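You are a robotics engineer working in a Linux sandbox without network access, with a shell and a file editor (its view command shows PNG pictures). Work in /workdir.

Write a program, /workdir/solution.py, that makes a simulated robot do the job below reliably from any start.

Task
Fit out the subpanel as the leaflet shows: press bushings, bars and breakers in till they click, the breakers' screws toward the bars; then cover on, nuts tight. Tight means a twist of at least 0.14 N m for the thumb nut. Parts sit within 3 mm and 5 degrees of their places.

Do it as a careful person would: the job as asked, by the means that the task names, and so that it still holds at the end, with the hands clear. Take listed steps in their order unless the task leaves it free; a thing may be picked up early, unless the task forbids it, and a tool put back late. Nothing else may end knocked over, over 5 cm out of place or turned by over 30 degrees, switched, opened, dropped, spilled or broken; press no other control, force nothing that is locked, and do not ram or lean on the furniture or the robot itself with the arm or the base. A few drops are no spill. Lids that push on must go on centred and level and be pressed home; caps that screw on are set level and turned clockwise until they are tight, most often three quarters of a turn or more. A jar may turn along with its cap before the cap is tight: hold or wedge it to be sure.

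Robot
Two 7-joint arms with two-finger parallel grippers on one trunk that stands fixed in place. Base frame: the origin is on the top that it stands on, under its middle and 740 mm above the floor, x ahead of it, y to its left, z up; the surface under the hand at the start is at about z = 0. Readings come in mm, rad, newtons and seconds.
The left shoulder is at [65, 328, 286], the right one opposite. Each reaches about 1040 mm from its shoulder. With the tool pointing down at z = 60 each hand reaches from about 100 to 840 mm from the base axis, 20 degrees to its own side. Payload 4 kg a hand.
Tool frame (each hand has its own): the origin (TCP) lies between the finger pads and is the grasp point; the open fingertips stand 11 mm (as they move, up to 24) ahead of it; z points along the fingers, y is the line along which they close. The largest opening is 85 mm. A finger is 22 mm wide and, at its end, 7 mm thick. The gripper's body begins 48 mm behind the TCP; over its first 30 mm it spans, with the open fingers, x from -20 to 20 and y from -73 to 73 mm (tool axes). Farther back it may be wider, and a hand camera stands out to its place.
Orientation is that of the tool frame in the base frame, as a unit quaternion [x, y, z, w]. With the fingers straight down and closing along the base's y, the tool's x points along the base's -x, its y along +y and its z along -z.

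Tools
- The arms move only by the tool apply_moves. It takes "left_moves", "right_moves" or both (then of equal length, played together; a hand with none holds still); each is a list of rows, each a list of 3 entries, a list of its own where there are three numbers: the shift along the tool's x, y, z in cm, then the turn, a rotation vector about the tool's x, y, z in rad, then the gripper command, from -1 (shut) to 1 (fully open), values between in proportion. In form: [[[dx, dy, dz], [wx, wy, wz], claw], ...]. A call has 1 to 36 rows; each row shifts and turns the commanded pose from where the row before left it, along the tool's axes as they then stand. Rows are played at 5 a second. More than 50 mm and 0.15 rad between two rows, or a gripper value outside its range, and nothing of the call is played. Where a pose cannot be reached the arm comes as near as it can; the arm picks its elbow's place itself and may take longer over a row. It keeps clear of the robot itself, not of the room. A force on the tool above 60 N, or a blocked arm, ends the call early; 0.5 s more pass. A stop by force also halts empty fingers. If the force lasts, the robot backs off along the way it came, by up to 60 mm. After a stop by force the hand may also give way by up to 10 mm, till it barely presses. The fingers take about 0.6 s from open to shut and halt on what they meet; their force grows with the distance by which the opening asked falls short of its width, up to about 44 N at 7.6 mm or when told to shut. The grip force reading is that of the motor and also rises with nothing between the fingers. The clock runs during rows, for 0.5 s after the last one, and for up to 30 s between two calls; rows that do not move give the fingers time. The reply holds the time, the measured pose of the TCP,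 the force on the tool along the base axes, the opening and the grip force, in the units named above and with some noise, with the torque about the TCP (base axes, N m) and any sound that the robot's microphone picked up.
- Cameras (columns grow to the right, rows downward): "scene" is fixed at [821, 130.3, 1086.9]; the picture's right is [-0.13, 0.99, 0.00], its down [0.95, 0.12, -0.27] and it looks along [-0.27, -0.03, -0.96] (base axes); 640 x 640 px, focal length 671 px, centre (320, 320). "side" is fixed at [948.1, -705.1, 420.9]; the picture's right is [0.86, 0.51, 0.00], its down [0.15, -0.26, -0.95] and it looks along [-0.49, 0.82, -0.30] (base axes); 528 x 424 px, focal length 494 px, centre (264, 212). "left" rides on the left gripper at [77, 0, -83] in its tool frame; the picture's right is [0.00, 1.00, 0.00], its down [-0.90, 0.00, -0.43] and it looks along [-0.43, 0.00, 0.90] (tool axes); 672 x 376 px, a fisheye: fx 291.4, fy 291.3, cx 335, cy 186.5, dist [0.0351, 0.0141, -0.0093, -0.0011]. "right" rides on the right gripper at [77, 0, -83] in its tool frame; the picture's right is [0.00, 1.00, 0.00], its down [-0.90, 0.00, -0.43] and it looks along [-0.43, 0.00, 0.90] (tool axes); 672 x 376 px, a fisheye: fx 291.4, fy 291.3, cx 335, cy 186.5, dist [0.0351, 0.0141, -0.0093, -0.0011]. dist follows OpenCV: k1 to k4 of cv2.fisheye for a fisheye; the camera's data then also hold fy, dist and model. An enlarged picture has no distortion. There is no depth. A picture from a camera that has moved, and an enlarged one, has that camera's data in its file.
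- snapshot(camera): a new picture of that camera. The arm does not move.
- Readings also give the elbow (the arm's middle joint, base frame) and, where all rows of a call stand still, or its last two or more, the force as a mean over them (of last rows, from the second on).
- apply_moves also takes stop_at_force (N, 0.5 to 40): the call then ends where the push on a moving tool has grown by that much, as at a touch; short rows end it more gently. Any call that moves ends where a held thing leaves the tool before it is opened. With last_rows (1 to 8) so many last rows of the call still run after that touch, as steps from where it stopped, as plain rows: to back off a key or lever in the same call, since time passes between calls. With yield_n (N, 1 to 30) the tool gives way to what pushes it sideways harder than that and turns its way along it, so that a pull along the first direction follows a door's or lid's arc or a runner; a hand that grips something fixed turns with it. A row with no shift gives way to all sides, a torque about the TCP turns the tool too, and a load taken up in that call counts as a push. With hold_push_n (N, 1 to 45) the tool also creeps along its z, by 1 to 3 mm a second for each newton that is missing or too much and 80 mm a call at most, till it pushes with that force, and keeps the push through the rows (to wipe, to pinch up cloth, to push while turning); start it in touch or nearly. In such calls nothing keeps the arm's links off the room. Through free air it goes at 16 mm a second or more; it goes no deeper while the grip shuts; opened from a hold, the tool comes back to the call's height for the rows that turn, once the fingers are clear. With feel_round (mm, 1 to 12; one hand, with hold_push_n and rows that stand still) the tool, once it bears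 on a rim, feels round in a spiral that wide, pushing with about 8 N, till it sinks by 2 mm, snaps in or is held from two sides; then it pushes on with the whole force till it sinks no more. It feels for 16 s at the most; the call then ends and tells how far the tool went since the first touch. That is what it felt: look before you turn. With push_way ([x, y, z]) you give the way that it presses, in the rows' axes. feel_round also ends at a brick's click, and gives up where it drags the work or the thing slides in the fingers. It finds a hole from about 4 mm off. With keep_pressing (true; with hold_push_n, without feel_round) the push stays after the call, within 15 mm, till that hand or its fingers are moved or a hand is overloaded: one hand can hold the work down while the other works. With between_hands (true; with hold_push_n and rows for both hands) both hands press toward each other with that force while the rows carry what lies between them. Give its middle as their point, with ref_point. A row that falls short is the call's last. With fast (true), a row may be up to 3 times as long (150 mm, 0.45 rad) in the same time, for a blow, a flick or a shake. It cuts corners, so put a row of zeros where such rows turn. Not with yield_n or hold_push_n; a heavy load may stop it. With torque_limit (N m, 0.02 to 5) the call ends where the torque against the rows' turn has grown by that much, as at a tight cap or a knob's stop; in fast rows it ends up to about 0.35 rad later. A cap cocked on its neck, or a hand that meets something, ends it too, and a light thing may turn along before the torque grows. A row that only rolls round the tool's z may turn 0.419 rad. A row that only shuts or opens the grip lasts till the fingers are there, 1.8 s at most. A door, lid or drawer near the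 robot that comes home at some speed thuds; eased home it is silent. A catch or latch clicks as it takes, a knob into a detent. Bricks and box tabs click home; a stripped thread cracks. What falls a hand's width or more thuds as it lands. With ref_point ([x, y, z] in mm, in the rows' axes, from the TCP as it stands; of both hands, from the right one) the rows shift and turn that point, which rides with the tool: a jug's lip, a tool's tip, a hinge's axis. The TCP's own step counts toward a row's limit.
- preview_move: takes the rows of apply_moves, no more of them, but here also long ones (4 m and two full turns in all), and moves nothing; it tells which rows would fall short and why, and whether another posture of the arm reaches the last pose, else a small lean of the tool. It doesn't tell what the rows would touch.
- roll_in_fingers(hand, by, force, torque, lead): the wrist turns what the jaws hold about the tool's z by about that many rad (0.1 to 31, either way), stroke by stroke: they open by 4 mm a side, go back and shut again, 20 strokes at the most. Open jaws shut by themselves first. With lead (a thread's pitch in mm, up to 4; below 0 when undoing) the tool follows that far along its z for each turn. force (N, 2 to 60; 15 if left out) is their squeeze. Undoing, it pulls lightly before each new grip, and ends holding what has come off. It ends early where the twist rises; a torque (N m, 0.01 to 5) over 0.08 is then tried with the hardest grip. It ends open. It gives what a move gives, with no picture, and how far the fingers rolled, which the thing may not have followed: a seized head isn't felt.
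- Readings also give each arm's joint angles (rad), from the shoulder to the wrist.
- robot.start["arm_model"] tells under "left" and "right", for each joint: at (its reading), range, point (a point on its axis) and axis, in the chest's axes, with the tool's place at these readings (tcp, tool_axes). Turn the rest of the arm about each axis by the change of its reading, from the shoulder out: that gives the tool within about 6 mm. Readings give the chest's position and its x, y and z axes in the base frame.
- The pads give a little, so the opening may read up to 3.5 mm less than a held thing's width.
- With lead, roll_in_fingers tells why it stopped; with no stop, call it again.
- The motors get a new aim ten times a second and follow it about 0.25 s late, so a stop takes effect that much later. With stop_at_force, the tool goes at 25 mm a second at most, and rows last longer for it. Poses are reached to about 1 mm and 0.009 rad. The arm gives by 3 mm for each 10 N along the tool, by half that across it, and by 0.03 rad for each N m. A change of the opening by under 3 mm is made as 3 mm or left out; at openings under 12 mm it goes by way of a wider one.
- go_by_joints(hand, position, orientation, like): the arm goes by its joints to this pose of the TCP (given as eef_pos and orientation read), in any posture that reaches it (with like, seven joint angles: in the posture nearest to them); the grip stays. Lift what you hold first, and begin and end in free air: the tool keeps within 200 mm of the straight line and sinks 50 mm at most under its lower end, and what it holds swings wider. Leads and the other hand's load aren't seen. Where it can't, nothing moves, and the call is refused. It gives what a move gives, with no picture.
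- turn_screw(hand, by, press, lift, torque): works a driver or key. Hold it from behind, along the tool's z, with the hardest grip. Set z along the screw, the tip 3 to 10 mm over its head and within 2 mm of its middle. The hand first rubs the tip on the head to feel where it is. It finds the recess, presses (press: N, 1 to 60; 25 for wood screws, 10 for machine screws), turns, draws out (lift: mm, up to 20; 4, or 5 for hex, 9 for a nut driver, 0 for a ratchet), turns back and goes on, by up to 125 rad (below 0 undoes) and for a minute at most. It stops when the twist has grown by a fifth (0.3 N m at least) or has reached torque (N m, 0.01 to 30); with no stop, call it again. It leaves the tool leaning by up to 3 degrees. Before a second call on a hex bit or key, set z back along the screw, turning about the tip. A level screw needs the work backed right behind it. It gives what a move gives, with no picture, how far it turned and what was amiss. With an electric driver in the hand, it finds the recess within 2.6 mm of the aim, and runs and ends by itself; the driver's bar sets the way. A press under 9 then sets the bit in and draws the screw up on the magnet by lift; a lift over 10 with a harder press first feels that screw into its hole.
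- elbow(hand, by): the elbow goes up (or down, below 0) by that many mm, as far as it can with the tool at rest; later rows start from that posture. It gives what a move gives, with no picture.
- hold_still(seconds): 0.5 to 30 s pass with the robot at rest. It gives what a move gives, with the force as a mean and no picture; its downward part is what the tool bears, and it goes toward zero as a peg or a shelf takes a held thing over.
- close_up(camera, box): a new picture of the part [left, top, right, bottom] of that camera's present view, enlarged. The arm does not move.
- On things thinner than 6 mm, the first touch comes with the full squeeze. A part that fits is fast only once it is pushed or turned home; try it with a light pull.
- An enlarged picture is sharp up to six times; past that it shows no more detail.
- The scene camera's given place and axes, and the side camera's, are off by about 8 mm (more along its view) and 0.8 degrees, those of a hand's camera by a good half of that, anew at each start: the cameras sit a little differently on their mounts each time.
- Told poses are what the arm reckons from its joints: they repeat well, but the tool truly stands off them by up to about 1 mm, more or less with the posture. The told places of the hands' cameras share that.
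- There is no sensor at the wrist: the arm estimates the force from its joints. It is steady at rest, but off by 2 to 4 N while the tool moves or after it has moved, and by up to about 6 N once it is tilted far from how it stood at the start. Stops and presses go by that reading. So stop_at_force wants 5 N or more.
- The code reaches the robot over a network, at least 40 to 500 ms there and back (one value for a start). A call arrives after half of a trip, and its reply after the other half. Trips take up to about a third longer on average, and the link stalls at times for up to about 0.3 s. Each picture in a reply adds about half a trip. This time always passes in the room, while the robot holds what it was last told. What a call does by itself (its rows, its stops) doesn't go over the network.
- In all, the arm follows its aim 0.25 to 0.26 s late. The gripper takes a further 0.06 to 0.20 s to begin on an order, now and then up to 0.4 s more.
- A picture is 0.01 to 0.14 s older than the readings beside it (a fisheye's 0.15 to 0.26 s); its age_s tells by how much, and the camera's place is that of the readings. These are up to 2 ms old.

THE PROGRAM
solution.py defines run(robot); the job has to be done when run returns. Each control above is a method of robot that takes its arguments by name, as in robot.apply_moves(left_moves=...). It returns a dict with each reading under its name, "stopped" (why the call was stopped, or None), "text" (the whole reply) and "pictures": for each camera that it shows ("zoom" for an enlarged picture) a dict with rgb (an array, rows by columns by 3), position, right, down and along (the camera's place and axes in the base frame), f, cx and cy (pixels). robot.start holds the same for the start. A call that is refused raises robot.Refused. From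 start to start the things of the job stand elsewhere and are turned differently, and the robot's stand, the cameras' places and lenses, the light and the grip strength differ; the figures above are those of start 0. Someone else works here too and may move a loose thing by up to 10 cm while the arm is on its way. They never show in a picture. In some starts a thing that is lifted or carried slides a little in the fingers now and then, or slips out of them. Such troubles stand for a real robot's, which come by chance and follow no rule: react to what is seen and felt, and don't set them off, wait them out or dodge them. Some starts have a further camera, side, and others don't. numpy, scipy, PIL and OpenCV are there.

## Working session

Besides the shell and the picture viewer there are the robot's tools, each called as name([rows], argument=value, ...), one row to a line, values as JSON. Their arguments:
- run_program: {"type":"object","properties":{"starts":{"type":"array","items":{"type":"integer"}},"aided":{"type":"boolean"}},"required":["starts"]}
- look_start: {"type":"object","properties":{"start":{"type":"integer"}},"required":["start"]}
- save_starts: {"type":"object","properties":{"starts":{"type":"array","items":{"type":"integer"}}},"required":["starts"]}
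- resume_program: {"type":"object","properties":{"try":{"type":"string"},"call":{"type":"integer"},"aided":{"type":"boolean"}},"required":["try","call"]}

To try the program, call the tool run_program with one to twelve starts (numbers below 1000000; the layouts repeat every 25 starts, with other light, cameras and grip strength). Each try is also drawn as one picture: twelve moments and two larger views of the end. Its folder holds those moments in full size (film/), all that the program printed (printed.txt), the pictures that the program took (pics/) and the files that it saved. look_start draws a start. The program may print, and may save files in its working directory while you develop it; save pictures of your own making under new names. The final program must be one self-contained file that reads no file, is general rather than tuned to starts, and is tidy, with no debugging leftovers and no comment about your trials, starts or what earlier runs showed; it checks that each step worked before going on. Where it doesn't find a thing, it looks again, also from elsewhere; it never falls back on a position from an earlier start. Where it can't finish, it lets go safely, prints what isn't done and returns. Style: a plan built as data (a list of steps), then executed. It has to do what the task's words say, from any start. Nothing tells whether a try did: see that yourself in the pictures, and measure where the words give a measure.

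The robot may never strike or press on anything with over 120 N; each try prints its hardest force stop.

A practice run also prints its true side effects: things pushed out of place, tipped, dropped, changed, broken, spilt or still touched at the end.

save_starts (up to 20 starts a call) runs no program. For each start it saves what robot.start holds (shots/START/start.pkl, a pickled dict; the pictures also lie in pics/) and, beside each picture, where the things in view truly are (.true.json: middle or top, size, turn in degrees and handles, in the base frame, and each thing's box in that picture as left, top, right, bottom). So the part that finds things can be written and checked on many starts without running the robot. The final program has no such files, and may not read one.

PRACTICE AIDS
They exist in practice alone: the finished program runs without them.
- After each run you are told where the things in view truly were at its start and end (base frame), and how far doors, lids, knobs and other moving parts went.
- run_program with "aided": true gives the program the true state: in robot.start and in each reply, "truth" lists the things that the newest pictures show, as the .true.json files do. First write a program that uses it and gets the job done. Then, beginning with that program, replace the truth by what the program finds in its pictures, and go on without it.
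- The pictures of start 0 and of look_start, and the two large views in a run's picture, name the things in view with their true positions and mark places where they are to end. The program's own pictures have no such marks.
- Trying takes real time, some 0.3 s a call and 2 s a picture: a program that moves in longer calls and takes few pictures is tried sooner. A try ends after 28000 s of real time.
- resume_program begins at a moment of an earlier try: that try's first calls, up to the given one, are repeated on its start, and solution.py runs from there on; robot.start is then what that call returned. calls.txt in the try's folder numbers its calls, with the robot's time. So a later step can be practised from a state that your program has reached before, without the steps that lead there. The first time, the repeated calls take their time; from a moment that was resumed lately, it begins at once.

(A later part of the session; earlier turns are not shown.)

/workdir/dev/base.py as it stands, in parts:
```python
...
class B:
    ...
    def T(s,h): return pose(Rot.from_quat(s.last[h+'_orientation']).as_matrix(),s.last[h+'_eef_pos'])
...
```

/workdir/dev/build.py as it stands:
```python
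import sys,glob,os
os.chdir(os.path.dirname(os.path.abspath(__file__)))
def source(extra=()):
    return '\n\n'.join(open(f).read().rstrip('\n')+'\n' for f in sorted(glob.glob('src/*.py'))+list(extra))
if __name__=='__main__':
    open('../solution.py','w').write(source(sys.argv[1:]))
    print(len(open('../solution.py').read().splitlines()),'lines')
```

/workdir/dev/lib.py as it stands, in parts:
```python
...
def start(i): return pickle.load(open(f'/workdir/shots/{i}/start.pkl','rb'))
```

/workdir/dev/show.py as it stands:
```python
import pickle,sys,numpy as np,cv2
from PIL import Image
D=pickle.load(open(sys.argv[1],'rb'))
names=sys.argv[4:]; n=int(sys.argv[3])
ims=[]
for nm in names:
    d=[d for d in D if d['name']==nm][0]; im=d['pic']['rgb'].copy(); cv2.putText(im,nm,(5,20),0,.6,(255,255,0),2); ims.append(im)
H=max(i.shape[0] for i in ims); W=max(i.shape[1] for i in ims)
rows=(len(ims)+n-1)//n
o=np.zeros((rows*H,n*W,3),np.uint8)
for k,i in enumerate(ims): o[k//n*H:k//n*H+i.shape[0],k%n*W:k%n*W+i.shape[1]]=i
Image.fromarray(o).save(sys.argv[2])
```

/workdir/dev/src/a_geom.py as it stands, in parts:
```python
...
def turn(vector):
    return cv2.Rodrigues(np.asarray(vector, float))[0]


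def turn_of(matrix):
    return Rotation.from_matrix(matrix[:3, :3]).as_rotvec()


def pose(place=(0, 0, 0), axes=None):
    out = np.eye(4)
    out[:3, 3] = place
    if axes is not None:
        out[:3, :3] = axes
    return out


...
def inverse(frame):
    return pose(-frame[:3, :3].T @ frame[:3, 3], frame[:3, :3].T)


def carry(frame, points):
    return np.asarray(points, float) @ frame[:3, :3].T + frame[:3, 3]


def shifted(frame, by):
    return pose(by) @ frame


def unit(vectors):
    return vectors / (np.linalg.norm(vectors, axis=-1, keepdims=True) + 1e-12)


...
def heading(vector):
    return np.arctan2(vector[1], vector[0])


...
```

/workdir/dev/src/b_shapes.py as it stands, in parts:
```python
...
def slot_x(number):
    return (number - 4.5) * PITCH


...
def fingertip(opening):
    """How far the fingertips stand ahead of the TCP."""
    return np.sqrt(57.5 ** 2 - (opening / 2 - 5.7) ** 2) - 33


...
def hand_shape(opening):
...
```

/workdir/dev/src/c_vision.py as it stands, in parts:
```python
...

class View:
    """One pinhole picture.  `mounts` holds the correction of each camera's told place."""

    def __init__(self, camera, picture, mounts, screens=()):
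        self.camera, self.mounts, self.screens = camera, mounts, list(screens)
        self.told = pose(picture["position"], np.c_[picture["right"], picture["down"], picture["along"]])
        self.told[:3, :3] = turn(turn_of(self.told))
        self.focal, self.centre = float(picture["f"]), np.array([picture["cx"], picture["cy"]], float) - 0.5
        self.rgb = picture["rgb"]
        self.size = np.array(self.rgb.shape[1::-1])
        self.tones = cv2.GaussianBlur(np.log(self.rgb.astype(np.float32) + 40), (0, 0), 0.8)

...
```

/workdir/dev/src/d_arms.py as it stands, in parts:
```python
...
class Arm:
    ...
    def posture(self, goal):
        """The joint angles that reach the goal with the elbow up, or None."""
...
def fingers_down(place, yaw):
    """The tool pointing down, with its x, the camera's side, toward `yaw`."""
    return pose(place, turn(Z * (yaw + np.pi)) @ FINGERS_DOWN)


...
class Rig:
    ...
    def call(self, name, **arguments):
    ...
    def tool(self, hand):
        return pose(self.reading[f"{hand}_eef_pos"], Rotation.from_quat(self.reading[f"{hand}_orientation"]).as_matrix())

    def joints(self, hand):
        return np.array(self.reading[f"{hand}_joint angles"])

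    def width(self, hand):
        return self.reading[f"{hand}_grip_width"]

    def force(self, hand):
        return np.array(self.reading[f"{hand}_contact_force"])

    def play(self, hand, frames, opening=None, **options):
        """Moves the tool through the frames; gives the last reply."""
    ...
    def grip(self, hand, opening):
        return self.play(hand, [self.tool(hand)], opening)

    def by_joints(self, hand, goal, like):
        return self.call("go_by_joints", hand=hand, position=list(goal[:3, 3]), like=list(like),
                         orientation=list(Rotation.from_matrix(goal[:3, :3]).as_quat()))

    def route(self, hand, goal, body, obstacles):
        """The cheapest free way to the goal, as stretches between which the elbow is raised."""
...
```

```bash
cd /workdir/dev; cat > x_common.py <<'EOF'
import time
np.set_printoptions(precision=2,suppress=True,linewidth=170)
FAR=np.array([[0,0,-500,1,1,1,1,0,0,0,1,0,0,0,1.]])
def trav(r,h,G,o=None,obs=FAR):
    st=r.route(h,G,hand_shape(85).blocks,obs)
    if st is None:
        print('no route'); r.by_joints(h,G,r.arms[h].posture(G)); return
    for k,fr in enumerate(st):
        if k: r.call('elbow',hand=h,by=300); print('  elbow',r.joints(h))
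        if fr: r.play(h,fr,o)
def settle(r,h,G):
    for k in range(2):
        d,a=gap(r.tool(h),G)
        if d<.3 and a<.003: break
        r.go(h,G)
def rep(r,h,tag,G=None):
    x=r.reading; e=(r.tool(h)[:3,3]-G[:3,3]) if G is not None else r.tool(h)[:3,3]
    ex=[l for l in x['text'].splitlines() if not l.startswith(('left_','right_','chest','time_s','left j','right j','truth'))]
    print(f"{x['time_s']:.0f} {tag}",e,(turn_of(r.tool(h)@inverse(G))/DEG) if G is not None else '','F',r.force(h),'w',r.width(h),x['stopped'],' | '.join(ex)[:330])
EOF
cat > x1.py <<'EOF'
def run(robot):
    r=Rig(robot); t0=time.time()
    P=pose([433.6,50.2,14],turn(Z*np.pi/2))
    trav(r,'right',fingers_down([300,-560,330],-1))
    G=fingers_down([560,100,250],0); r.by_joints('left',G,r.arms['left'].posture(G))
    h='left'
    def job(name,F,grip,w,T,off=(0,0,0),pushes=(15,25,35,45)):
        G=F@grip; H=shifted(G,Z*60)
        trav(r,h,H,w+12); r.go(h,shifted(G,Z*20)); r.go(h,G); rep(r,h,name+' at',G)
        r.grip(h,0); rep(r,h,'shut',G)
        r.go(h,shifted(G,Z*130))
        G=shifted(T@grip,off)
        trav(r,h,shifted(G,Z*90)); r.go(h,shifted(G,Z*18)); settle(r,h,shifted(G,Z*18)); rep(r,h,'above',G)
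        r.go(h,shifted(G,-Z*4),step=3,stop_at_force=7); rep(r,h,'touch',G)
        for n in pushes:
            r.play(h,[r.tool(h)]*5,hold_push_n=n); rep(r,h,'push %d'%n,G)
        r.grip(h,w+10); r.go(h,shifted(G,Z*110)); print('real',time.time()-t0)
    def top(tipz,w,yaw): return fingers_down([0,0,tipz+fingertip(w)],yaw)
    job('bush',pose([608.6,10.2,14],turn(Z*np.pi/2)),top(7,28,-np.pi/2),28,P@pose([45,68,0]))
    job('bush2',pose([619.6,-37.8,14],turn(Z*np.pi/2)),top(7,28,-np.pi/2),28,P@pose([-15,68,0]),off=(1.5,0,0),pushes=(45,))
    job('bar',pose([608.6,255.2,14],turn(Z*np.pi/2)),top(10,12.2,0),12.2,P@pose([-30,-68.5,6]))
    job('dbl',pose([388.6,355.2,14],turn(Z*np.pi/2)),top(45,44,0),44,P@pose([slot_x(1.5),0,12]))
    job('blk',pose([513.6,330.2,14],turn(Z*np.pi/2)),top(45,44,0),44,P@pose([slot_x(4),0,12]),off=(0,1.5,0),pushes=(45,))
    r.call('snapshot',camera='scene')
EOF
python build.py x_common.py x1.py
```

```text
586 lines
```

run_program(starts=[0], aided=true)

```text
start 0: the program ran to its end; ended at 134 s after 77 calls; force stops 2, the hardest at 60 N; side effects: none; picture: runs/007_start0/film.png
truly, at the start (base frame, mm): subpanel cover middle [455.0, -202.0, 36.0], turned 180.0 degrees; cable bushing middle [627.0, -117.0, 22.0], turned 78.0 degrees; cable bushing middle [610.0, 10.0, 22.0], turned 90.0 degrees; cable bushing middle [621.0, -38.0, 22.0], turned 8.0 degrees; neutral terminal bar middle [610.0, 255.0, 25.0], turned 90.0 degrees; ground terminal bar middle [648.0, 372.0, 21.0], turned -142.0 degrees; double breaker middle [390.0, 355.0, 47.0], turned 90.0 degrees; grey single breaker middle [287.0, 309.0, 20.0], turned 180.0 degrees; black single breaker middle [515.0, 330.0, 47.0], turned 90.0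 degrees; black single breaker middle [390.0, 220.0, 47.0], turned 90.0 degrees; white single breaker middle [515.0, 220.0, 47.0], turned 90.0 degrees; grey single breaker middle [497.0, 467.0, 12.0], turned -31.0 degrees; black single breaker middle [515.0, 275.0, 47.0], turned 90.0 degrees; thumb nut middle [603.0, 79.0, 20.0], turned -168.0 degrees; thumb nut middle [610.0, 177.0, 20.0], turned 90.0 degrees; leaflet middle [181.0, -25.0, 133.0], turned 88.0 degrees
truly, at the end (base frame, mm): subpanel cover middle [455.0, -202.0, 36.0], turned -180.0 degrees; cable bushing middle [627.0, -117.0, 22.0], turned 78.0 degrees; cable bushing middle [366.0, 95.0, 24.0], turned 90.0 degrees; cable bushing middle [366.0, 35.0, 24.0], turned 13.0 degrees; neutral terminal bar middle [503.0, 20.0, 32.0], turned 90.0 degrees; ground terminal bar middle [648.0, 372.0, 21.0], turned -142.0 degrees; double breaker middle [434.0, -26.0, 59.0], turned 90.0 degrees; grey single breaker middle [287.0, 309.0, 20.0], turned 180.0 degrees; black single breaker middle [434.0, 38.0, 59.0], turned 90.0 degrees; black single breaker middle [390.0, 220.0, 47.0], turned 90.0 degrees; white single breaker middle [515.0, 220.0, 47.0], turned 90.0 degrees; grey single breaker middle [497.0, 467.0, 12.0], turned -31.0 degrees; black single breaker middle [515.0, 275.0, 47.0], turned 90.0 degrees; thumb nut middle [603.0, 79.0, 20.0], turned -168.0 degrees; thumb nut middle [610.0, 177.0, 20.0], turned 90.0 degrees; subpanel box middle [434.0, 50.0, 49.0], turned 90.0 degrees

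82 push 35 [1.8 0.3 0.6] [-0.08 -0.24  0.16] F [-5.2  9.  35. ] w 12.5 None stops so far: 2, the hardest at 60 N
84 push 45 [ 1.9  0.  -0.2] [-0.24 -0.41  0.  ] F [-7.6 12.  43.9] w 12.5 None stops so far: 2, the hardest at 60 N
real 153.79452252388
92 dbl at [-0.1  -0.1  -0.44] [-0.08 -0.08 -0.08] F [1.2 2.6 0.4] w 56.2 None stops so far: 2, the hardest at 60 N
94 shut [ 0.   -0.6   0.06] [-0.08  0.08  0.  ] F [-0.6 -0.6 -0.6] w 44.1 None stops so far: 2, the hardest at 60 N
101 above [ 0.   -0.2  18.56] [ 0.    0.16 -0.08] F [-0.3  1.3 -3. ] w 44.1 None stops so far: 2, the hardest at 60 N
104 touch [0.   0.2  1.36] [-0.   -0.32  0.  ] F [ 0.9  2.4 -2.8] w 44.1 stopped in row 8 (left hand): the force on the tool changed by as much as was asked; the commanded pose now lies on the row's line, as far along as the tool got stops so far: 2, the hardest at 60 N | stopped in row 8 (left hand): the force on the tool changed by as much as was asked; the commanded pose now lies on the row's line, as far along as the tool got
106 push 15 [ 0.7  -0.5   1.26] [-0.   -0.16 -0.08] F [-2.5  4.8 13.2] w 44.1 None stops so far: 2, the hardest at 60 N
107 push 25 [ 0.8  -0.5   1.16] [-0.   -0.32  0.  ] F [-4.3  7.1 24. ] w 44.1 None stops so far: 2, the hardest at 60 N
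109 push 35 [ 0.5  -0.1   0.16] [-0.08 -0.24  0.  ] F [-7.5 10.  32.9] w 44.1 None heard: snap | stops so far: 2, the hardest at 60 N
111 push 45 [ 0.5  -0.1   0.06] [-0.16 -0.16  0.  ] F [-10.9  13.2  42.3] w 44.1 None stops so far: 2, the hardest at 60 N
real 208.06128978729248
118 blk at [-0.1   0.6  -0.54] [ 0.24  0.08 -0.16] F [ 0.9  2.  -1.1] w 57.3 None stops so far: 2, the hardest at 60 N
120 shut [-0.4   0.5  -0.04] [ 0.24 -0.08 -0.16] F [0.5 3.  0. ] w 44.1 None stops so far: 2, the hardest at 60 N
127 above [-0.1  -1.1  18.16] [0.24 0.08 0.08] F [ 0.   1.2 -2.8] w 44.1 None stops so far: 2, the hardest at 60 N
129 touch [ 0.2  -0.1   1.46] [-0.24  0.08  0.08] F [ 0.   2.7 -1. ] w 44.1 stopped in row 8 (left hand): the force on the tool changed by as much as was asked; the commanded pose now lies on the row's line, as far along as the tool got stops so far: 2, the hardest at 60 N | stopped in row 8 (left hand): the force on the tool changed by as much as was asked; the commanded pose now lies on the row's line, as far along as the tool got
131 push 45 [ 0.6  -0.5   0.06] [-0.57  0.08  0.16] F [-12.7   9.7  44.1] w 44.1 None heard: snap | stops so far: 2, the hardest at 60 N
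real 239.8339114189148
```

```bash
cd /workdir; sed -e 's/the commanded pose now lies[^|]*//g; s/stopped in row [0-9]* (left hand): the force on the tool changed by as much as was asked/TOUCH/g; s/stops so far: [0-9]*, the hardest at [0-9]* N//g' runs/007_start0/printed.txt | head -32 | cut -c1-330
```

```text
21 bush at [-0.1 -0.8  0.5] [ 0.11 -0.46 -0.23] F [-0.2  1.7  0.7] w 39.8 None 
22 shut [-0.4 -0.4  0.1] [ 0.23 -0.34 -0.11] F [-0.1  2.1  0.3] w 28.1 None 
29 above [ 0.3 -1.4 18.8] [-0.11 -0.34 -0.11] F [ 1.3  2.4 -1.1] w 28.1 None 
31 touch [-0.5  0.2  3.4] [-0.11 -0.23 -0.11] F [0.4 1.1 0.5] w 28.1 TOUCH; 
32 push 15 [-0.2 -0.2  2.3] [-0.   -0.23  0.23] F [-1.8  2.1 14.1] w 28.1 None heard: snap
34 push 25 [-0.2 -0.3  2.3] [-0.   -0.23  0.34] F [-3.5  3.6 23.3] w 28.1 None 
36 push 35 [ 0.3 -0.3  0.1] [-0.11 -0.34  0.34] F [-5.6  6.5 32.6] w 28.1 None 
37 push 45 [ 0.5 -0.2  0.2] [-0.11 -0.34  0.46] F [0.5 2.4 1.1] w 28.1 stopped in row 2 (left hand): the force on the tool passed its limit at 60 N (the readings are from after the stop); the commanded pose is now the measured one  | stopped in row 2 (left hand): the force on the tool passed its limit at 60 N (the readings are f
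real 58.41213822364807
44 bush2 at [ 0.6 -0.7  1. ] [-0.11 -0.34  0.34] F [ 0.5  2.  -0.7] w 41.0 None 
45 shut [ 0.6 -0.7  0.8] [-0.11 -0.34  0.34] F [ 1.1  1.7 -0.4] w 27.7 None 
52 above [-0.1  0.  17.3] [0.   0.34 0.  ] F [1.2 1.4 0. ] w 27.7 None 
54 touch [-0.6 -0.1  4.2] [0.   0.23 0.  ] F [ 1.4  1.6 -0.2] w 27.7 TOUCH; | TOUCH; 
56 push 45 [ 0.1 -0.4  0.1] [-0.11  0.11 -0.11] F [ 3.3  0.6 -6.3] w 27.3 stopped in row 5 (left hand): the force on the tool passed its limit at 60 N (the readings are from after the stop); the commanded pose is now the measured one heard: snap |  | stopped in row 5 (left hand): the force on the tool passed its limit at 60 N (t
real 95.49272322654724
65 bar at [-0.2  0.8  0.1] [0.24 0.08 0.08] F [ 0.1  1.7 -1.1] w 24.2 None 
66 shut [-0.6  0.3 -0.1] [0.24 0.08 0.08] F [-0.7  1.2 -1.3] w 12.5 None 
74 above [ 0.1 -0.1 18.3] [-0.24  0.08 -0.16] F [ 1.1  1.2 -0.4] w 12.5 None 
77 touch [1.3 0.  2. ] [-0.   -0.16  0.  ] F [ 3.8  1.8 -0.4] w 12.5 TOUCH; | TOUCH; 
78 push 15 [1.8 0.3 0.6] [-0.   -0.32  0.  ] F [ 1.   4.8 15.1] w 12.5 None heard: snap | 
80 push 25 [1.8 0.3 0.6] [-0.   -0.32  0.  ] F [-1.8  6.8 24.3] w 12.5 None 
82 push 35 [1.8 0.3 0.6] [-0.08 -0.24  0.16] F [-5.2  9.  35. ] w 12.5 None 
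84 push 45 [ 1.9  0.  -0.2] [-0.24 -0.41  0.  ] F [-7.6 12.  43.9] w 12.5 None 
real 153.79452252388
92 dbl at [-0.1  -0.1  -0.44] [-0.08 -0.08 -0.08] F [1.2 2.6 0.4] w 56.2 None 
94 shut [ 0.   -0.6   0.06] [-0.08  0.08  0.  ] F [-0.6 -0.6 -0.6] w 44.1 None 
101 above [ 0.   -0.2  18.56] [ 0.    0.16 -0.08] F [-0.3  1.3 -3. ] w 44.1 None 
104 touch [0.   0.2  1.36] [-0.   -0.32  0.  ] F [ 0.9  2.4 -2.8] w 44.1 TOUCH; | TOUCH; 
106 push 15 [ 0.7  -0.5   1.26] [-0.   -0.16 -0.08] F [-2.5  4.8 13.2] w 44.1 None 
107 push 25 [ 0.8  -0.5   1.16] [-0.   -0.32  0.  ] F [-4.3  7.1 24. ] w 44.1 None 
109 push 35 [ 0.5  -0.1   0.16] [-0.08 -0.24  0.  ] F [-7.5 10.  32.9] w 44.1 None heard: snap | 
111 push 45 [ 0.5  -0.1   0.06] [-0.16 -0.16  0.  ] F [-10.9  13.2  42.3] w 44.1 None 
```

View /workdir/runs/007_start0/film.png

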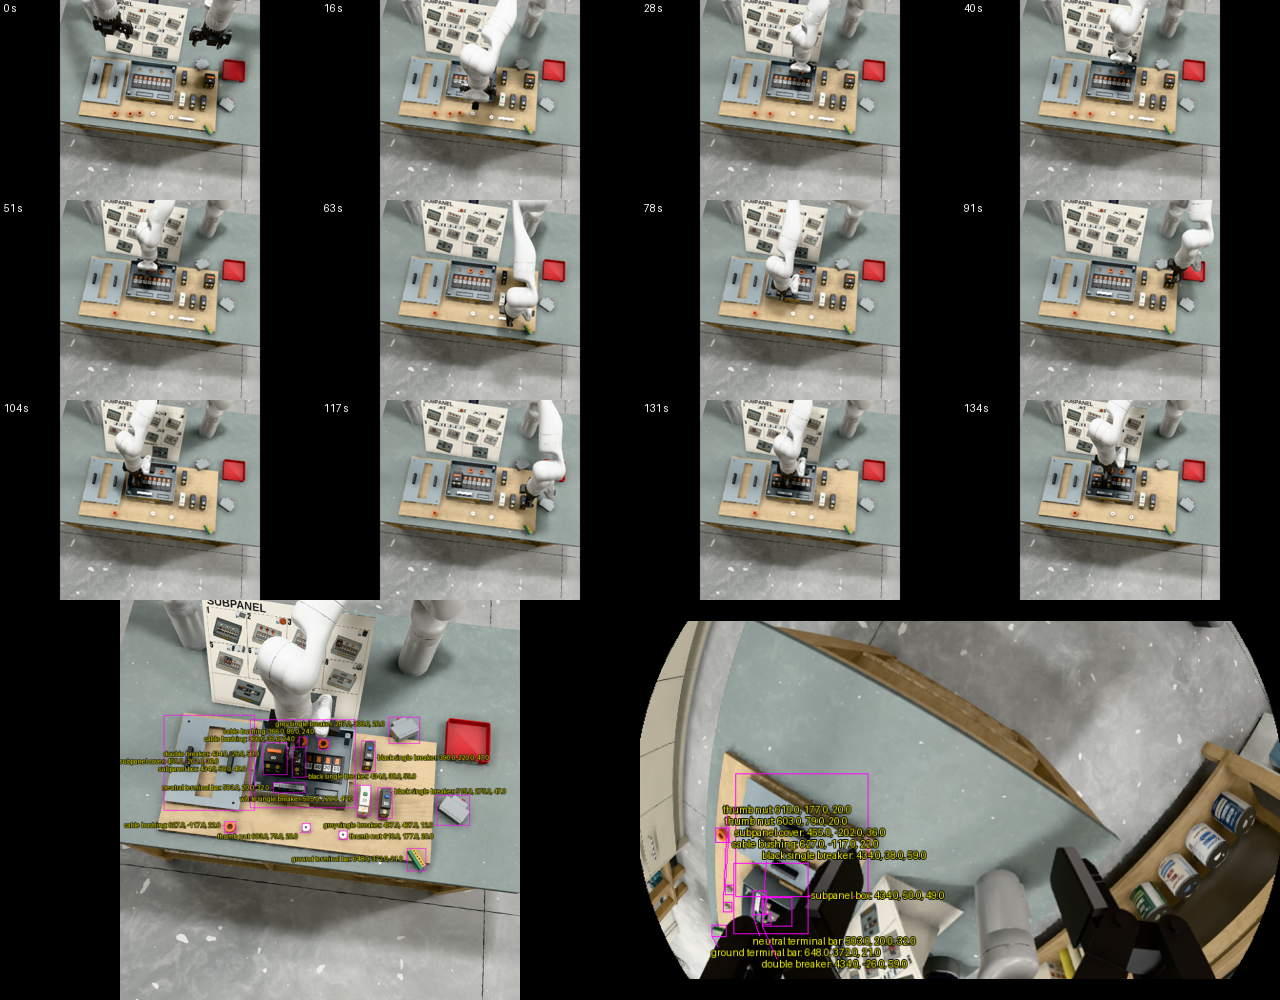

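```bash
cd /workdir/dev
python fparts.py 2>&1 | grep -v rms | sed -n 1,30p | cut -c1-200; grep -h -o '"name": "subpanel b[^}]*}' ../runs/007_start0/pics/*.json ../runs/00*/*.txt | sort -u | head
```

```text
{'nx': -30.03, 'gx': 70.18, 'nl': 42.9, 'gl': 29.12, 'by': -68.54, 'bw': 8.19, 't': 2.39, 'zh': 9.77}
[433.45  50.26  14.  ] [ 0.   -0.   89.85]
per view [0. 0. 0. 0. 0. 0. 0.]
-31 -1
{}
[523.31 451.02   9.79] [-23.68 -85.46 -24.67]
[513.67 221.61  13.87] [4.700e-01 7.000e-02 9.016e+01]
[513.53 276.4   12.45] [-0.21  0.1  89.9 ]
per view [0.07 0.07 0.22 0.22]
{'w': 12.4, 'fx': 2.42, 'fy': 2.53, 'zf': 7.0, 'fb': -0.01, 'zb': 43.38, 'nx': -0.06, 'nl': 22.09, 'zn': 57.41, 'nb': 1.44, 'tx': 7.36, 't0': 2.44, 't1': 10.72, 'zt': 64.78, 'sy': -29.09, 'sr': 5.25, 
[522.83 451.24   9.96] [-23.95 -86.49 -24.91]
[513.78 221.47  13.77] [-0.13  0.19 89.99]
[513.78 276.58  12.72] [-0.34 -0.15 89.9 ]
per view [0.11 0.11 0.26 0.26]
{'w': 12.26, 'tx': 7.01, 'nx': -0.25}
[388.56 355.61  12.19] [-1.800e-01 -2.000e-02  8.989e+01]
per view [0.38 0.38]
-142 1 [337.54070716 317.0895552 ]
38 -1 [337.54070716 317.0895552 ]
{}
[653.08 363.56  21.49] [-90.2  -29.86  29.3 ]
per view [0.01 0.01]
{'w': 7.06, 'zb': 9.11, 'fb': 1.2, 'e': 2.35, 'tw': 6.15, 'zt': 20.4, 'p': 8.0, 'sr': 3.0, 'zs': 20.75, 'hz': 14.5, 'hr': 2.07}
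[653.21 363.68  21.14] [-89.84 -30.41  28.63]
per view [0.06 0.06]
{'p': 8.48, 'e': 2.52, 'sr': 2.81}
[608.22 255.56  14.56] [ 0.59  0.17 89.85]
per view [0.12 0.17 0.18]
```

```bash
cd /workdir/dev; python - <<'EOF'
s=open('src/c_vision.py').read()
s=s.replace('''class View:
''','''def told_frame(picture):
    return pose(picture["position"], turn(turn_of(np.c_[picture["right"], picture["down"], picture["along"]])))


class View:
''').replace('''        self.told = pose(picture["position"], np.c_[picture["right"], picture["down"], picture["along"]])
        self.told[:3, :3] = turn(turn_of(self.told))
''','''        self.told = told_frame(picture)
''')
s=s.replace('''        self.size = np.array''','''        self.size = np.array''')
open('src/c_vision.py','w').write(s)
EOF
cat > src/e_cameras.py <<'EOF'
class Cameras:
    """Takes enlarged pictures of places in the room."""

    def __init__(self, rig):
        self.rig, self.lenses = rig, rig.robot.start["pictures"]
        self.mounts = {camera: np.eye(4) for camera in ("scene", *HANDS)}
        self.seats = {hand: inverse(rig.tool(hand)) @ told_frame(self.lenses[hand]) for hand in HANDS}

    def frame(self, camera):
        told = self.rig.tool(camera) @ self.seats[camera] if camera in HANDS else told_frame(self.lenses[camera])
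        return told @ self.mounts[camera]

    def pixels(self, camera, points):
        lens, local = self.lenses[camera], carry(inverse(self.frame(camera)), points)
        angle = np.arctan2(np.linalg.norm(local[:, :2], axis=1), local[:, 2])
        radius = np.tan(angle)
        if lens.get("model") == "fisheye":
            radius = angle * np.polyval([*lens["dist"][::-1], 1], angle ** 2)
        return [lens["cx"], lens["cy"]] + lens["f"] * radius[:, None] * unit(local[:, :2])

    def look(self, camera, points):
        """A picture that just takes in the points, as far as the camera sees them."""
        size = np.array(self.lenses[camera]["rgb"].shape[1::-1])
        pixels = np.clip(self.pixels(camera, points), 0, size)
        half = np.clip(np.ptp(pixels, axis=0).max() / 2, size.max() / 12, size.min() / 2)
        centre = np.clip((pixels.min(0) + pixels.max(0)) / 2, half, size - half)
        reply = self.rig.call("close_up", camera=camera, box=[int(v) for v in np.r_[centre - half, centre + half]])
        screens = [(hand_shape(round(self.rig.width(hand))), self.rig.tool(hand), 3.0 if hand == camera else 8.0)
                   for hand in HANDS]
        return View(camera, reply["pictures"]["zoom"], self.mounts, screens)

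    def aim(self, hand, target, distance, axes):
        """The tool's frame, with these axes, that has the target in the middle of the hand's picture."""
        return pose(target - axes @ carry(self.seats[hand], distance * Z), axes)
EOF
cat >> x_common.py <<'EOF'
import pickle
DATA=[]
def keep(r,name,v,**k):
    DATA.append(dict(name=name,cam=v.camera,pic=dict(rgb=v.rgb,f=v.focal,cx=v.centre[0]+.5,cy=v.centre[1]+.5,position=v.told[:3,3],right=v.told[:3,0],down=v.told[:3,1],along=v.told[:3,2]),left=r.tool('left'),right=r.tool('right'),w=(r.width('left'),r.width('right')),**k))
    pickle.dump(DATA,open('data.pkl','wb'))
def ball(c,r): return np.array(c)+r*np.r_[np.eye(3),-np.eye(3)]
EOF
cat > x2.py <<'EOF'
def gr(tip,app,close,w):
    app,close=np.array(app,float),np.array(close,float)
    return pose(np.array(tip)-app*fingertip(w),np.c_[np.cross(close,app),close,app])
def run(robot):
    r=Rig(robot); t0=time.time(); c=Cameras(r)
    P=pose([433.6,50.2,14],turn(Z*np.pi/2))
    G=fingers_down([560,300,250],0); r.by_joints('left',G,r.arms['left'].posture(G))
    def pick(h,F,g,w,o):
        G=F@g
        trav(r,h,G@pose([0,0,-60]),o); r.go(h,G@pose([0,0,-20])); r.go(h,G); rep(r,h,'at',G)
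        r.grip(h,0); rep(r,h,'shut',G)
        r.go(h,shifted(G,Z*110))
    def put(h,name,T,grip,w,push):
        G=T@grip
        trav(r,h,shifted(G,Z*65)); keep(r,name+'_hover',c.look(h,ball(T[:3,3]+Z*40,130)),grip=grip,T=T)
        r.go(h,shifted(G,Z*12)); settle(r,h,shifted(G,Z*12))
        r.go(h,shifted(G,-Z*4),step=3,stop_at_force=7); rep(r,h,'touch',G)
        if push: r.play(h,[r.tool(h)]*3,hold_push_n=push); rep(r,h,'push',G)
    def hand_over(name,gA,gB,wA,wB,at):
        a,b=gA[:3,2],gB[:3,2]
        src=np.c_[unit(a+b),unit(a-b),np.cross(unit(a+b),unit(a-b))]; dst=np.c_[-Z,-Y,np.cross(-Z,-Y)]
        W=pose(at,dst@src.T)
        print(r.arms['left'].posture(W@gA),r.arms['right'].posture(W@gB))
        trav(r,'left',W@gA); rep(r,'left','giver',W@gA)
        trav(r,'right',W@gB@pose([0,0,-50]),wB+16); rep(r,'right','recv',W@gB)
        keep(r,name+'_recv',c.look('right',ball(at,70)),W=r.tool('left')@inverse(gA))
        r.go('right',W@gB,step=15); rep(r,'right','in',W@gB)
        keep(r,name+'_side',c.look('scene',ball(at,100)))
        r.grip('right',0); rep(r,'right','shut',W@gB); rep(r,'left','  giver',W@gA)
        r.grip('left',wA+13); r.go('left',W@gA@pose([0,0,-60]),step=25); rep(r,'left','away',W@gA); rep(r,'right','has',W@gB)
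        trav(r,'left',fingers_down([500,400,200],0))
    F=pose([523,451.2,12.4],turn(Z*-31*DEG)@turn(Y*-np.pi/2))
    gA=gr([-9,0,22],-X,Y,72); gA=gA if (F@gA)[0,0]>0 else gr([-9,0,22],-X,-Y,72)
    print((F@gA).round(2))
    pick('left',F,gA,72,85)
    gB=gr([0,0,45],-Z,-Y,44); gB=gB if gB[0,0]<0 else gr([0,0,45],-Z,Y,44)
    hand_over('brk',gA,gB,72,44,np.array([500,220,200.]))
    put('right','brk',P@pose([slot_x(3),0,12]),gB,44,40); r.grip('right',56); r.go('right',shifted(r.tool('right'),Z*90)); print('real',time.time()-t0)
    F=pose([653.2,363.7,21.2],turn(np.array([-89.84,-30.41,28.63])*DEG)); print(F.round(2))
    s=np.sign(-F[2,1])
    gA=gr([0,s*4,11],s*Y,X,56); gA=gA if (F@gA)[0,0]>0 else gr([0,s*4,11],s*Y,-X,56)
    pick('left',F,gA,56,68)
    gB=gr([0,0,10],-Z,Y,12.2); gB=gB if gB[1,0]*s>0 else gr([0,0,10],-Z,-Y,12.2)
    gB=gr([0,0,10],-Z,Y,12.2); gB=gB if (P@gB)[1,0]>0 else gr([0,0,10],-Z,-Y,12.2)
    hand_over('bar',gA,gB,56,12.2,np.array([520,220,200.]))
    put('right','bar',P@pose([70,-69,6.7]),gB,12.2,22); r.grip('right',22); r.go('right',shifted(r.tool('right'),Z*110)); print('real',time.time()-t0)
    F=pose([453.6,-201.8,26],turn(Z*np.pi)); g=gr([0,-56,3.5],-Z,Y,12); g=g if (F@g)[0,0]>0 else gr([0,-56,3.5],-Z,-Y,12)
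    r.call('hold_still',seconds=.5); print(r.reading['right_mean force'])
    pick('right',F,g,12,28)
    r.call('hold_still',seconds=.5); print(r.reading['right_mean force'],r.reading['right_ft_torque'],r.width('right'))
    put('right','cover',P@pose([0,0,55.5]),g,12,0)
    keep(r,'coveron',c.look('right',ball(P[:3,3]+Z*55,150)))
    r.grip('right',26); r.go('right',shifted(r.tool('right'),Z*80)); trav(r,'right',fingers_down([400,-350,200],0)); print('real',time.time()-t0)
    g=fingers_down([0,0,3+fingertip(20)],-np.pi/2)
    pick('left',pose([601.6,79.2,14],turn(Z*np.pi/2)),g,20,32)
    T=P@pose([108,82,69]); put('left','nut',T,g,20,0)
    for k in range(3):
        x=r.call('roll_in_fingers',hand='left',by=12,force=20,torque=.2,lead=.8); rep(r,'left','roll',T@g); print('real',time.time()-t0)
    r.go('left',shifted(r.tool('left'),Z*80))
    keep(r,'nuton',c.look('left',ball(T[:3,3],40)))
    r.call('snapshot',camera='scene')
EOF
sed -i "s/' | '.join(ex)\[:330\]/' | '.join(e for e in ex if 'stopped in' not in e)[:400]/; s/,x\['stopped'\],/,(x['stopped'] or '')[17:70],/" x_common.py
python build.py x_common.py x2.py
```

```text
668 lines
```

run_program(starts=[0], aided=true)

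```text
start 0: the program ran to its end; ended at 298 s after 83 calls; force stops 0; side effects: none; picture: runs/008_start0/film.png
truly, at the start (base frame, mm): subpanel cover middle [455.0, -202.0, 36.0], turned 180.0 degrees; cable bushing middle [627.0, -117.0, 22.0], turned 78.0 degrees; cable bushing middle [610.0, 10.0, 22.0], turned 90.0 degrees; cable bushing middle [621.0, -38.0, 22.0], turned 8.0 degrees; neutral terminal bar middle [610.0, 255.0, 25.0], turned 90.0 degrees; ground terminal bar middle [648.0, 372.0, 21.0], turned -142.0 degrees; double breaker middle [390.0, 355.0, 47.0], turned 90.0 degrees; grey single breaker middle [287.0, 309.0, 20.0], turned 180.0 degrees; black single breaker middle [515.0, 330.0, 47.0], turned 90.0 degrees; black single breaker middle [390.0, 220.0, 47.0], turned 90.0 degrees; white single breaker middle [515.0, 220.0, 47.0], turned 90.0 degrees; grey single breaker middle [497.0, 467.0, 12.0], turned -31.0 degrees; black single breaker middle [515.0, 275.0, 47.0], turned 90.0 degrees; thumb nut middle [603.0, 79.0, 20.0], turned -168.0 degrees; thumb nut middle [610.0, 177.0, 20.0], turned 90.0 degrees; leaflet middle [181.0, -25.0, 133.0], turned 88.0 degrees
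truly, at the end (base frame, mm): subpanel cover middle [433.0, 49.0, 80.0], turned 90.0 degrees; cable bushing middle [627.0, -117.0, 22.0], turned 78.0 degrees; cable bushing middle [610.0, 10.0, 22.0], turned 90.0 degrees; cable bushing middle [621.0, -38.0, 22.0], turned 8.0 degrees; neutral terminal bar middle [610.0, 255.0, 25.0], turned 90.0 degrees; ground terminal bar middle [503.0, 120.0, 32.0], turned -90.0 degrees; double breaker middle [390.0, 355.0, 47.0], turned 90.0 degrees; grey single breaker middle [286.0, 309.0, 20.0], turned 180.0 degrees; black single breaker middle [515.0, 330.0, 47.0], turned 90.0 degrees; black single breaker middle [390.0, 220.0, 47.0], turned 90.0 degrees; white single breaker middle [515.0, 220.0, 47.0], turned 90.0 degrees; grey single breaker middle [434.0, 12.0, 59.0], turned 90.0 degrees; black single breaker middle [515.0, 275.0, 47.0], turned 90.0 degrees; thumb nut middle [352.0, 158.0, 78.0], turned -83.0 degrees; thumb nut middle [610.0, 177.0, 20.0], turned 90.0 degrees; subpanel box middle [434.0, 50.0, 49.0], turned 90.0 degrees
.2  1.3 -1. ] w 85.0  
34 has [-0.4   0.08  0.22] [ 0.08 -0.21  0.09] F [ 0.9 -1.9 -0.2] w 44.1  
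44 touch [0.9  0.6  3.66] [-0.08 -0.08  0.16] F [ 0.5 -0.2 -0.8] w 44.1 (right hand): the force on the tool changed by as muc 
46 push [1.4  0.9  2.26] [0.   0.   0.08] F [-4.2 -4.3 29.4] w 44.1  heard: snap
real 83.76221704483032
[[  0.79   0.04  -0.61 653.2 ]
 [  0.61  -0.05   0.79 363.7 ]
 [ -0.    -1.    -0.06  21.2 ]
 [  0.     0.     0.     1.  ]]
53 at [ 0.26 -0.3   1.5 ] [-0.27 -0.22 -0.44] F [ 1.6  2.3 -0.4] w 67.9  
55 shut [-0.24 -0.4   1.3 ] [-0.27 -0.22 -0.44] F [-0.3  1.6  1.5] w 56.2  
[-0.24  0.58 -0.    1.68 -0.81  1.25 -0.91] [ 0.59  0.73  0.    1.36 -0.95  0.81 -3.12]
60 giver [ 0.2   0.16 -0.69] [-0.23 -0.39  0.34] F [ 1.3  0.5 -1.2] w 56.2  
64 recv [  0.7  -35.31  35.31] [0.13 0.   0.  ] F [ 0.1 -0.1  0.1] w 28.1  
66 in [-0.6   0.39  0.61] [ 0.13 -0.11 -0.04] F [ 0.4 -1.8  0.7] w 28.1  
68 shut [-0.9  -0.41 -0.09] [0.03 0.   0.  ] F [ 0.5 -2.9  0.5] w 12.5  
68   giver [0.6  0.26 0.11] [-0.23  0.06  0.15] F [ 0.4  3.1 -1.5] w 56.2  
70 away [-0.7  42.16 42.91] [ 0.36 -0.37  0.16] F [ 1.4  0.7 -0.9] w 68.6  
70 has [-0.6  -0.01  0.11] [ 0.03 -0.11 -0.04] F [ 0.1 -1.2  0.6] w 12.5  
87 touch [0.9 0.5 2.8] [ 0.16 -0.    0.16] F [ 0.   1.7 -0.5] w 12.5 (right hand): the force on the tool changed by as muc 
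88 push [1.1 0.8 1.4] [ 0.16 -0.16  0.16] F [-4.8 -3.  19.5] w 12.5  heard: snap
real 164.14562821388245
[0.98, 0.39, -1.02]
97 at [ 0.2  0.6 -0.2] [ 0.11 -0.    0.  ] F [ 1.2 -0.1  0. ] w 28.5  
98 shut [ 0.2  0.4 -0.1] [ 0.11 -0.11 -0.11] F [2.1 0.9 1.1] w 12.9  
[-0.27, 0.69, -5.71] [0.06, -0.11, -0.01] 12.9
  elbow [ 0.92  0.74  0.41  1.29 -0.29  1.17 -1.93]
112 touch [0.8 0.2 0.3] [0.24 0.08 0.16] F [ 3.9  0.9 -2. ] w 12.9 (right hand): the force on the tool changed by as muc 
real 247.7991383075714
124 at [0.6  0.5  0.36] [-0.   -0.46  0.  ] F [-0.9  3.1 -1.7] w 32.0  
126 shut [ 0.1   0.7  -0.14] [ 0.11 -0.23  0.  ] F [-0.2  2.5 -2. ] w 20.7  
135 touch [ 0.1   0.   -3.74] [-0.11  0.    0.  ] F [ 1.4  2.7 -0.4] w 20.7  
182 roll [ 1.1  -0.4  -5.54] [   0.15    0.31 -147.73] F [ 0.8  2.2 -1.4] w 31.2  fingers rolled: 12.008 | strokes: 5
real 465.2345290184021
239 roll [ 0.9  -1.1  -6.94] [  -0.27    0.82 -115.57] F [-0.1  1.  -1.7] w 31.2  fingers rolled: 12.008 | strokes: 6
real 672.4333877563477
296 roll [ 0.7  -0.9  -8.14] [ -0.88   1.38 -83.67] F [-0.3 -0.2 -0.7] w 31.2  fingers rolled: 12.008 | strokes: 6
real 871.0148975849152
```

```bash
cd /workdir/dev; head -22 ../runs/008_start0/printed.txt | cut -c1-200; tail -12 ../runs/008_start0/calls.txt; python show.py ../runs/008_start0/data.pkl a.png 4 brk_recv brk_side brk_hover bar_recv bar_hover cover_hover nut_hover nuton; python -c "
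from PIL import Image
i=Image.open('a.png'); i.resize((2000,1000)).save('a.png')"
```

```text
[[  0.86  -0.52  -0.   504.14]
 [ -0.52  -0.86   0.   462.53]
 [ -0.     0.    -1.    19.27]
 [  0.     0.     0.     1.  ]]
12 at [ 0.66 -0.23 -0.17] [0.28 0.16 0.26] F [ 1.  -0.2 -1.7] w 85.0  
14 shut [ 0.46 -0.13 -0.17] [0.28 0.16 0.26] F [ 1.3 -0.8 -1.8] w 72.2  
[-0.22  0.54 -0.    1.76 -0.83  1.21 -0.89] [ 0.57  0.64  0.    1.46 -0.95  0.82 -1.54]
19 giver [ 1.4  -0.7  -0.21] [ 0.28  0.3  -0.12] F [ 0.6 -0.4 -1.8] w 72.2  
27 recv [  0.   -34.62  34.82] [-0.1   0.03 -0.07] F [ 1.3 -1.7 -0.6] w 60.5  
29 in [-0.2   0.28  0.72] [-0.1  -0.03  0.07] F [ 0.6 -2.5  0. ] w 60.5  
31 shut [ 0.6  -0.42  0.22] [-0.1  -0.24  0.16] F [ 3.3 -0.8  0.1] w 44.1  
31   giver [ 0.7  -0.7  -1.41] [ 0.21  0.16 -0.24] F [-3.  -1.2 -2.2] w 72.2  
34 away [-0.3  43.5  42.29] [-0.23 -0.03  0.36] F [ 0.2  1.3 -1. ] w 85.0  
34 has [-0.4   0.08  0.22] [ 0.08 -0.21  0.09] F [ 0.9 -1.9 -0.2] w 44.1  
44 touch [0.9  0.6  3.66] [-0.08 -0.08  0.16] F [ 0.5 -0.2 -0.8] w 44.1 (right hand): the force on the tool changed by as muc 
46 push [1.4  0.9  2.26] [0.   0.   0.08] F [-4.2 -4.3 29.4] w 44.1  heard: snap
real 83.76221704483032
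[[  0.79   0.04  -0.61 653.2 ]
 [  0.61  -0.05   0.79 363.7 ]
 [ -0.    -1.    -0.06  21.2 ]
 [  0.     0.     0.     1.  ]]
53 at [ 0.26 -0.3   1.5 ] [-0.27 -0.22 -0.44] F [ 1.6  2.3 -0.4] w 67.9  
72 129.1 s apply_moves
73 129.3 s close_up
74 130.9 s apply_moves
75 131.8 s apply_moves
76 132.7 s apply_moves
77 134.6 s apply_moves
78 182.0 s roll_in_fingers
79 238.6 s roll_in_fingers
80 295.5 s roll_in_fingers
81 296.8 s apply_moves
82 297.0 s close_up
83 297.3 s snapshot
```

View /workdir/dev/a.png

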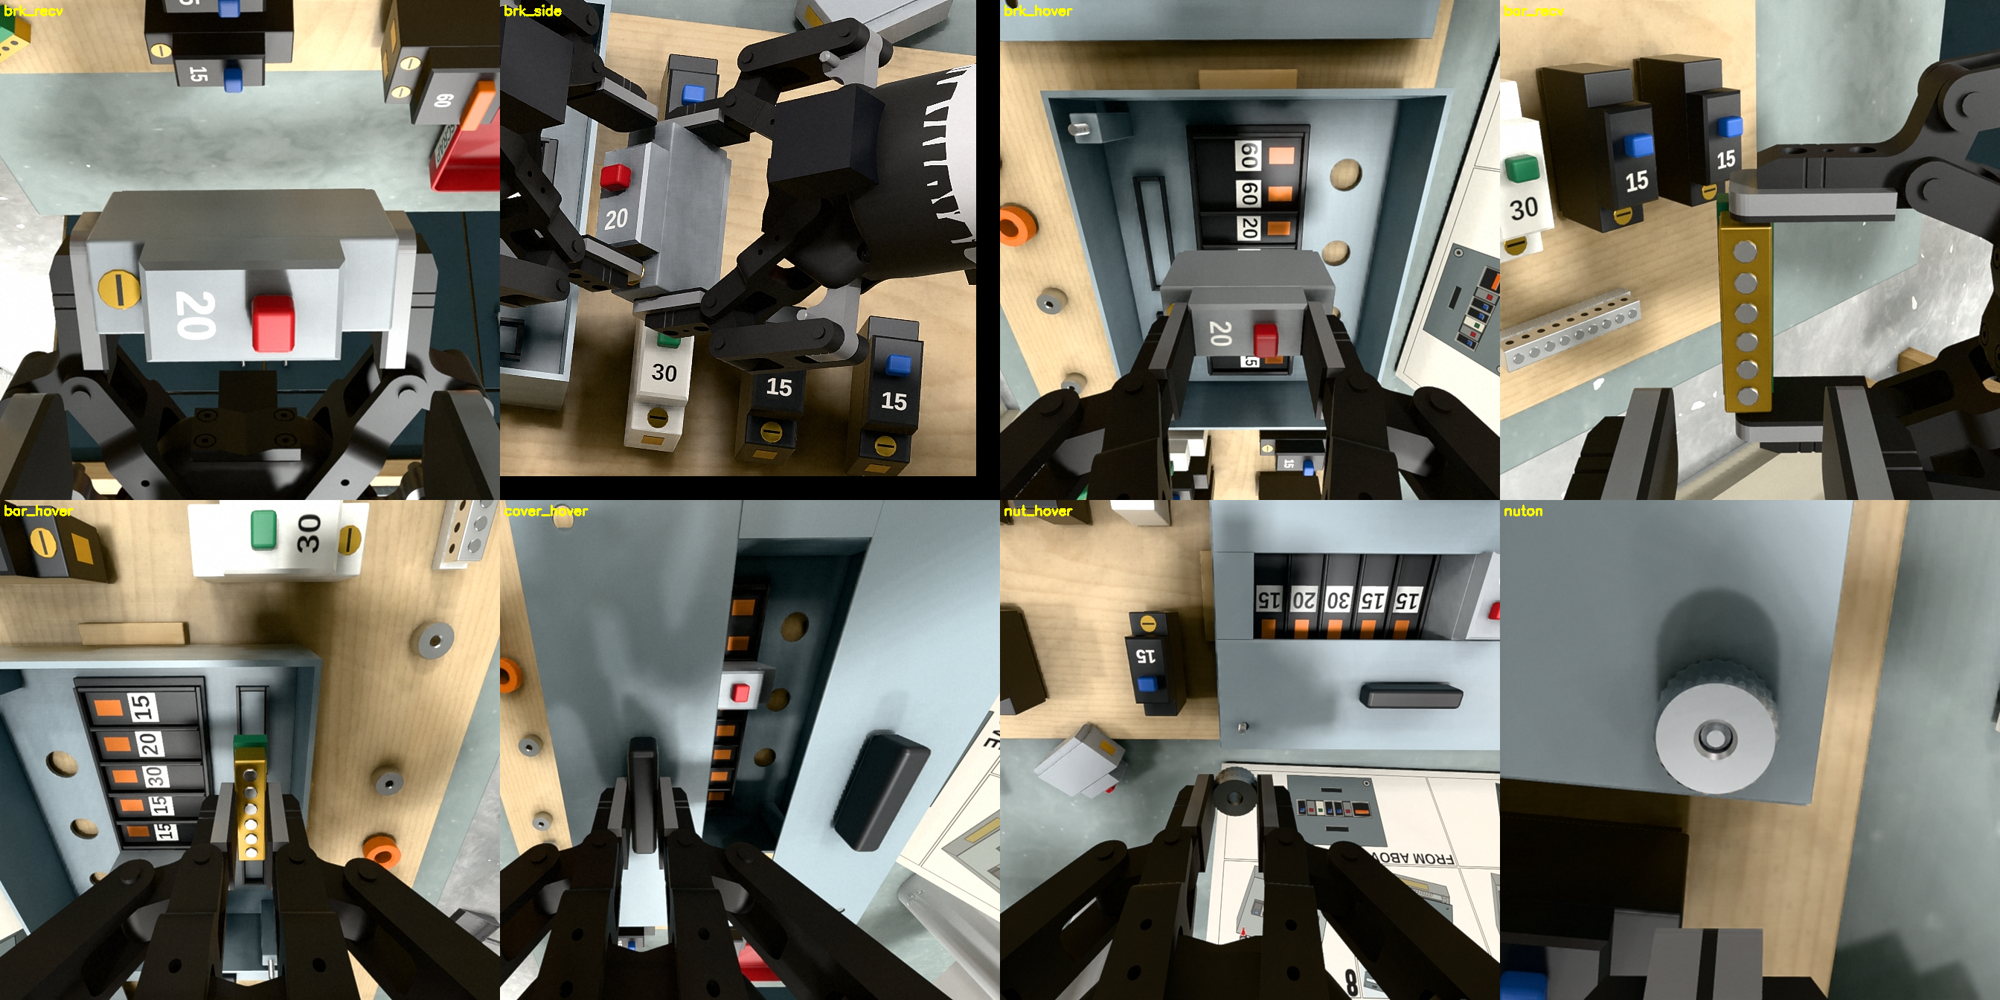

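```bash
cd /workdir/dev
cat > x3.py <<'EOF'
def run(robot):
    r=Rig(robot); t0=time.time(); h='left'; r.asked[h]=0
    G=r.tool(h)
    def say(t):
        rep(r,h,t); print('   yaw %.2f'%heading(r.tool(h)[:3,0]),'tq',r.reading['left_ft_torque'],r.joints(h),'real %.0f'%(time.time()-t0))
    def roll(by,**k):
        n=int(abs(by)/.41)+1
        r.call('apply_moves',left_moves=[[[0,0,0],[0,0,by/n],r.asked[h]/42.5-1]]*n,**k)
    say('start')
    r.go(h,shifted(G,-Z*10),step=2,stop_at_force=6); say('touch')
    r.play(h,[r.tool(h)]*3,hold_push_n=6); say('push')
    roll(3,hold_push_n=6,torque_limit=.2); say('roll')
    for k in range(2):
        r.grip(h,32); say('open')
        roll(-5); say('back')
        r.grip(h,0); say('shut')
        roll(2.5,hold_push_n=6,torque_limit=.2); say('roll')
        roll(2.5,hold_push_n=6,torque_limit=.2); say('roll')
    r.grip(h,32)
    r.go('left',shifted(r.tool('left'),Z*60))
    r.call('snapshot',camera='scene')
EOF
python build.py x_common.py x3.py
```

```text
628 lines
```

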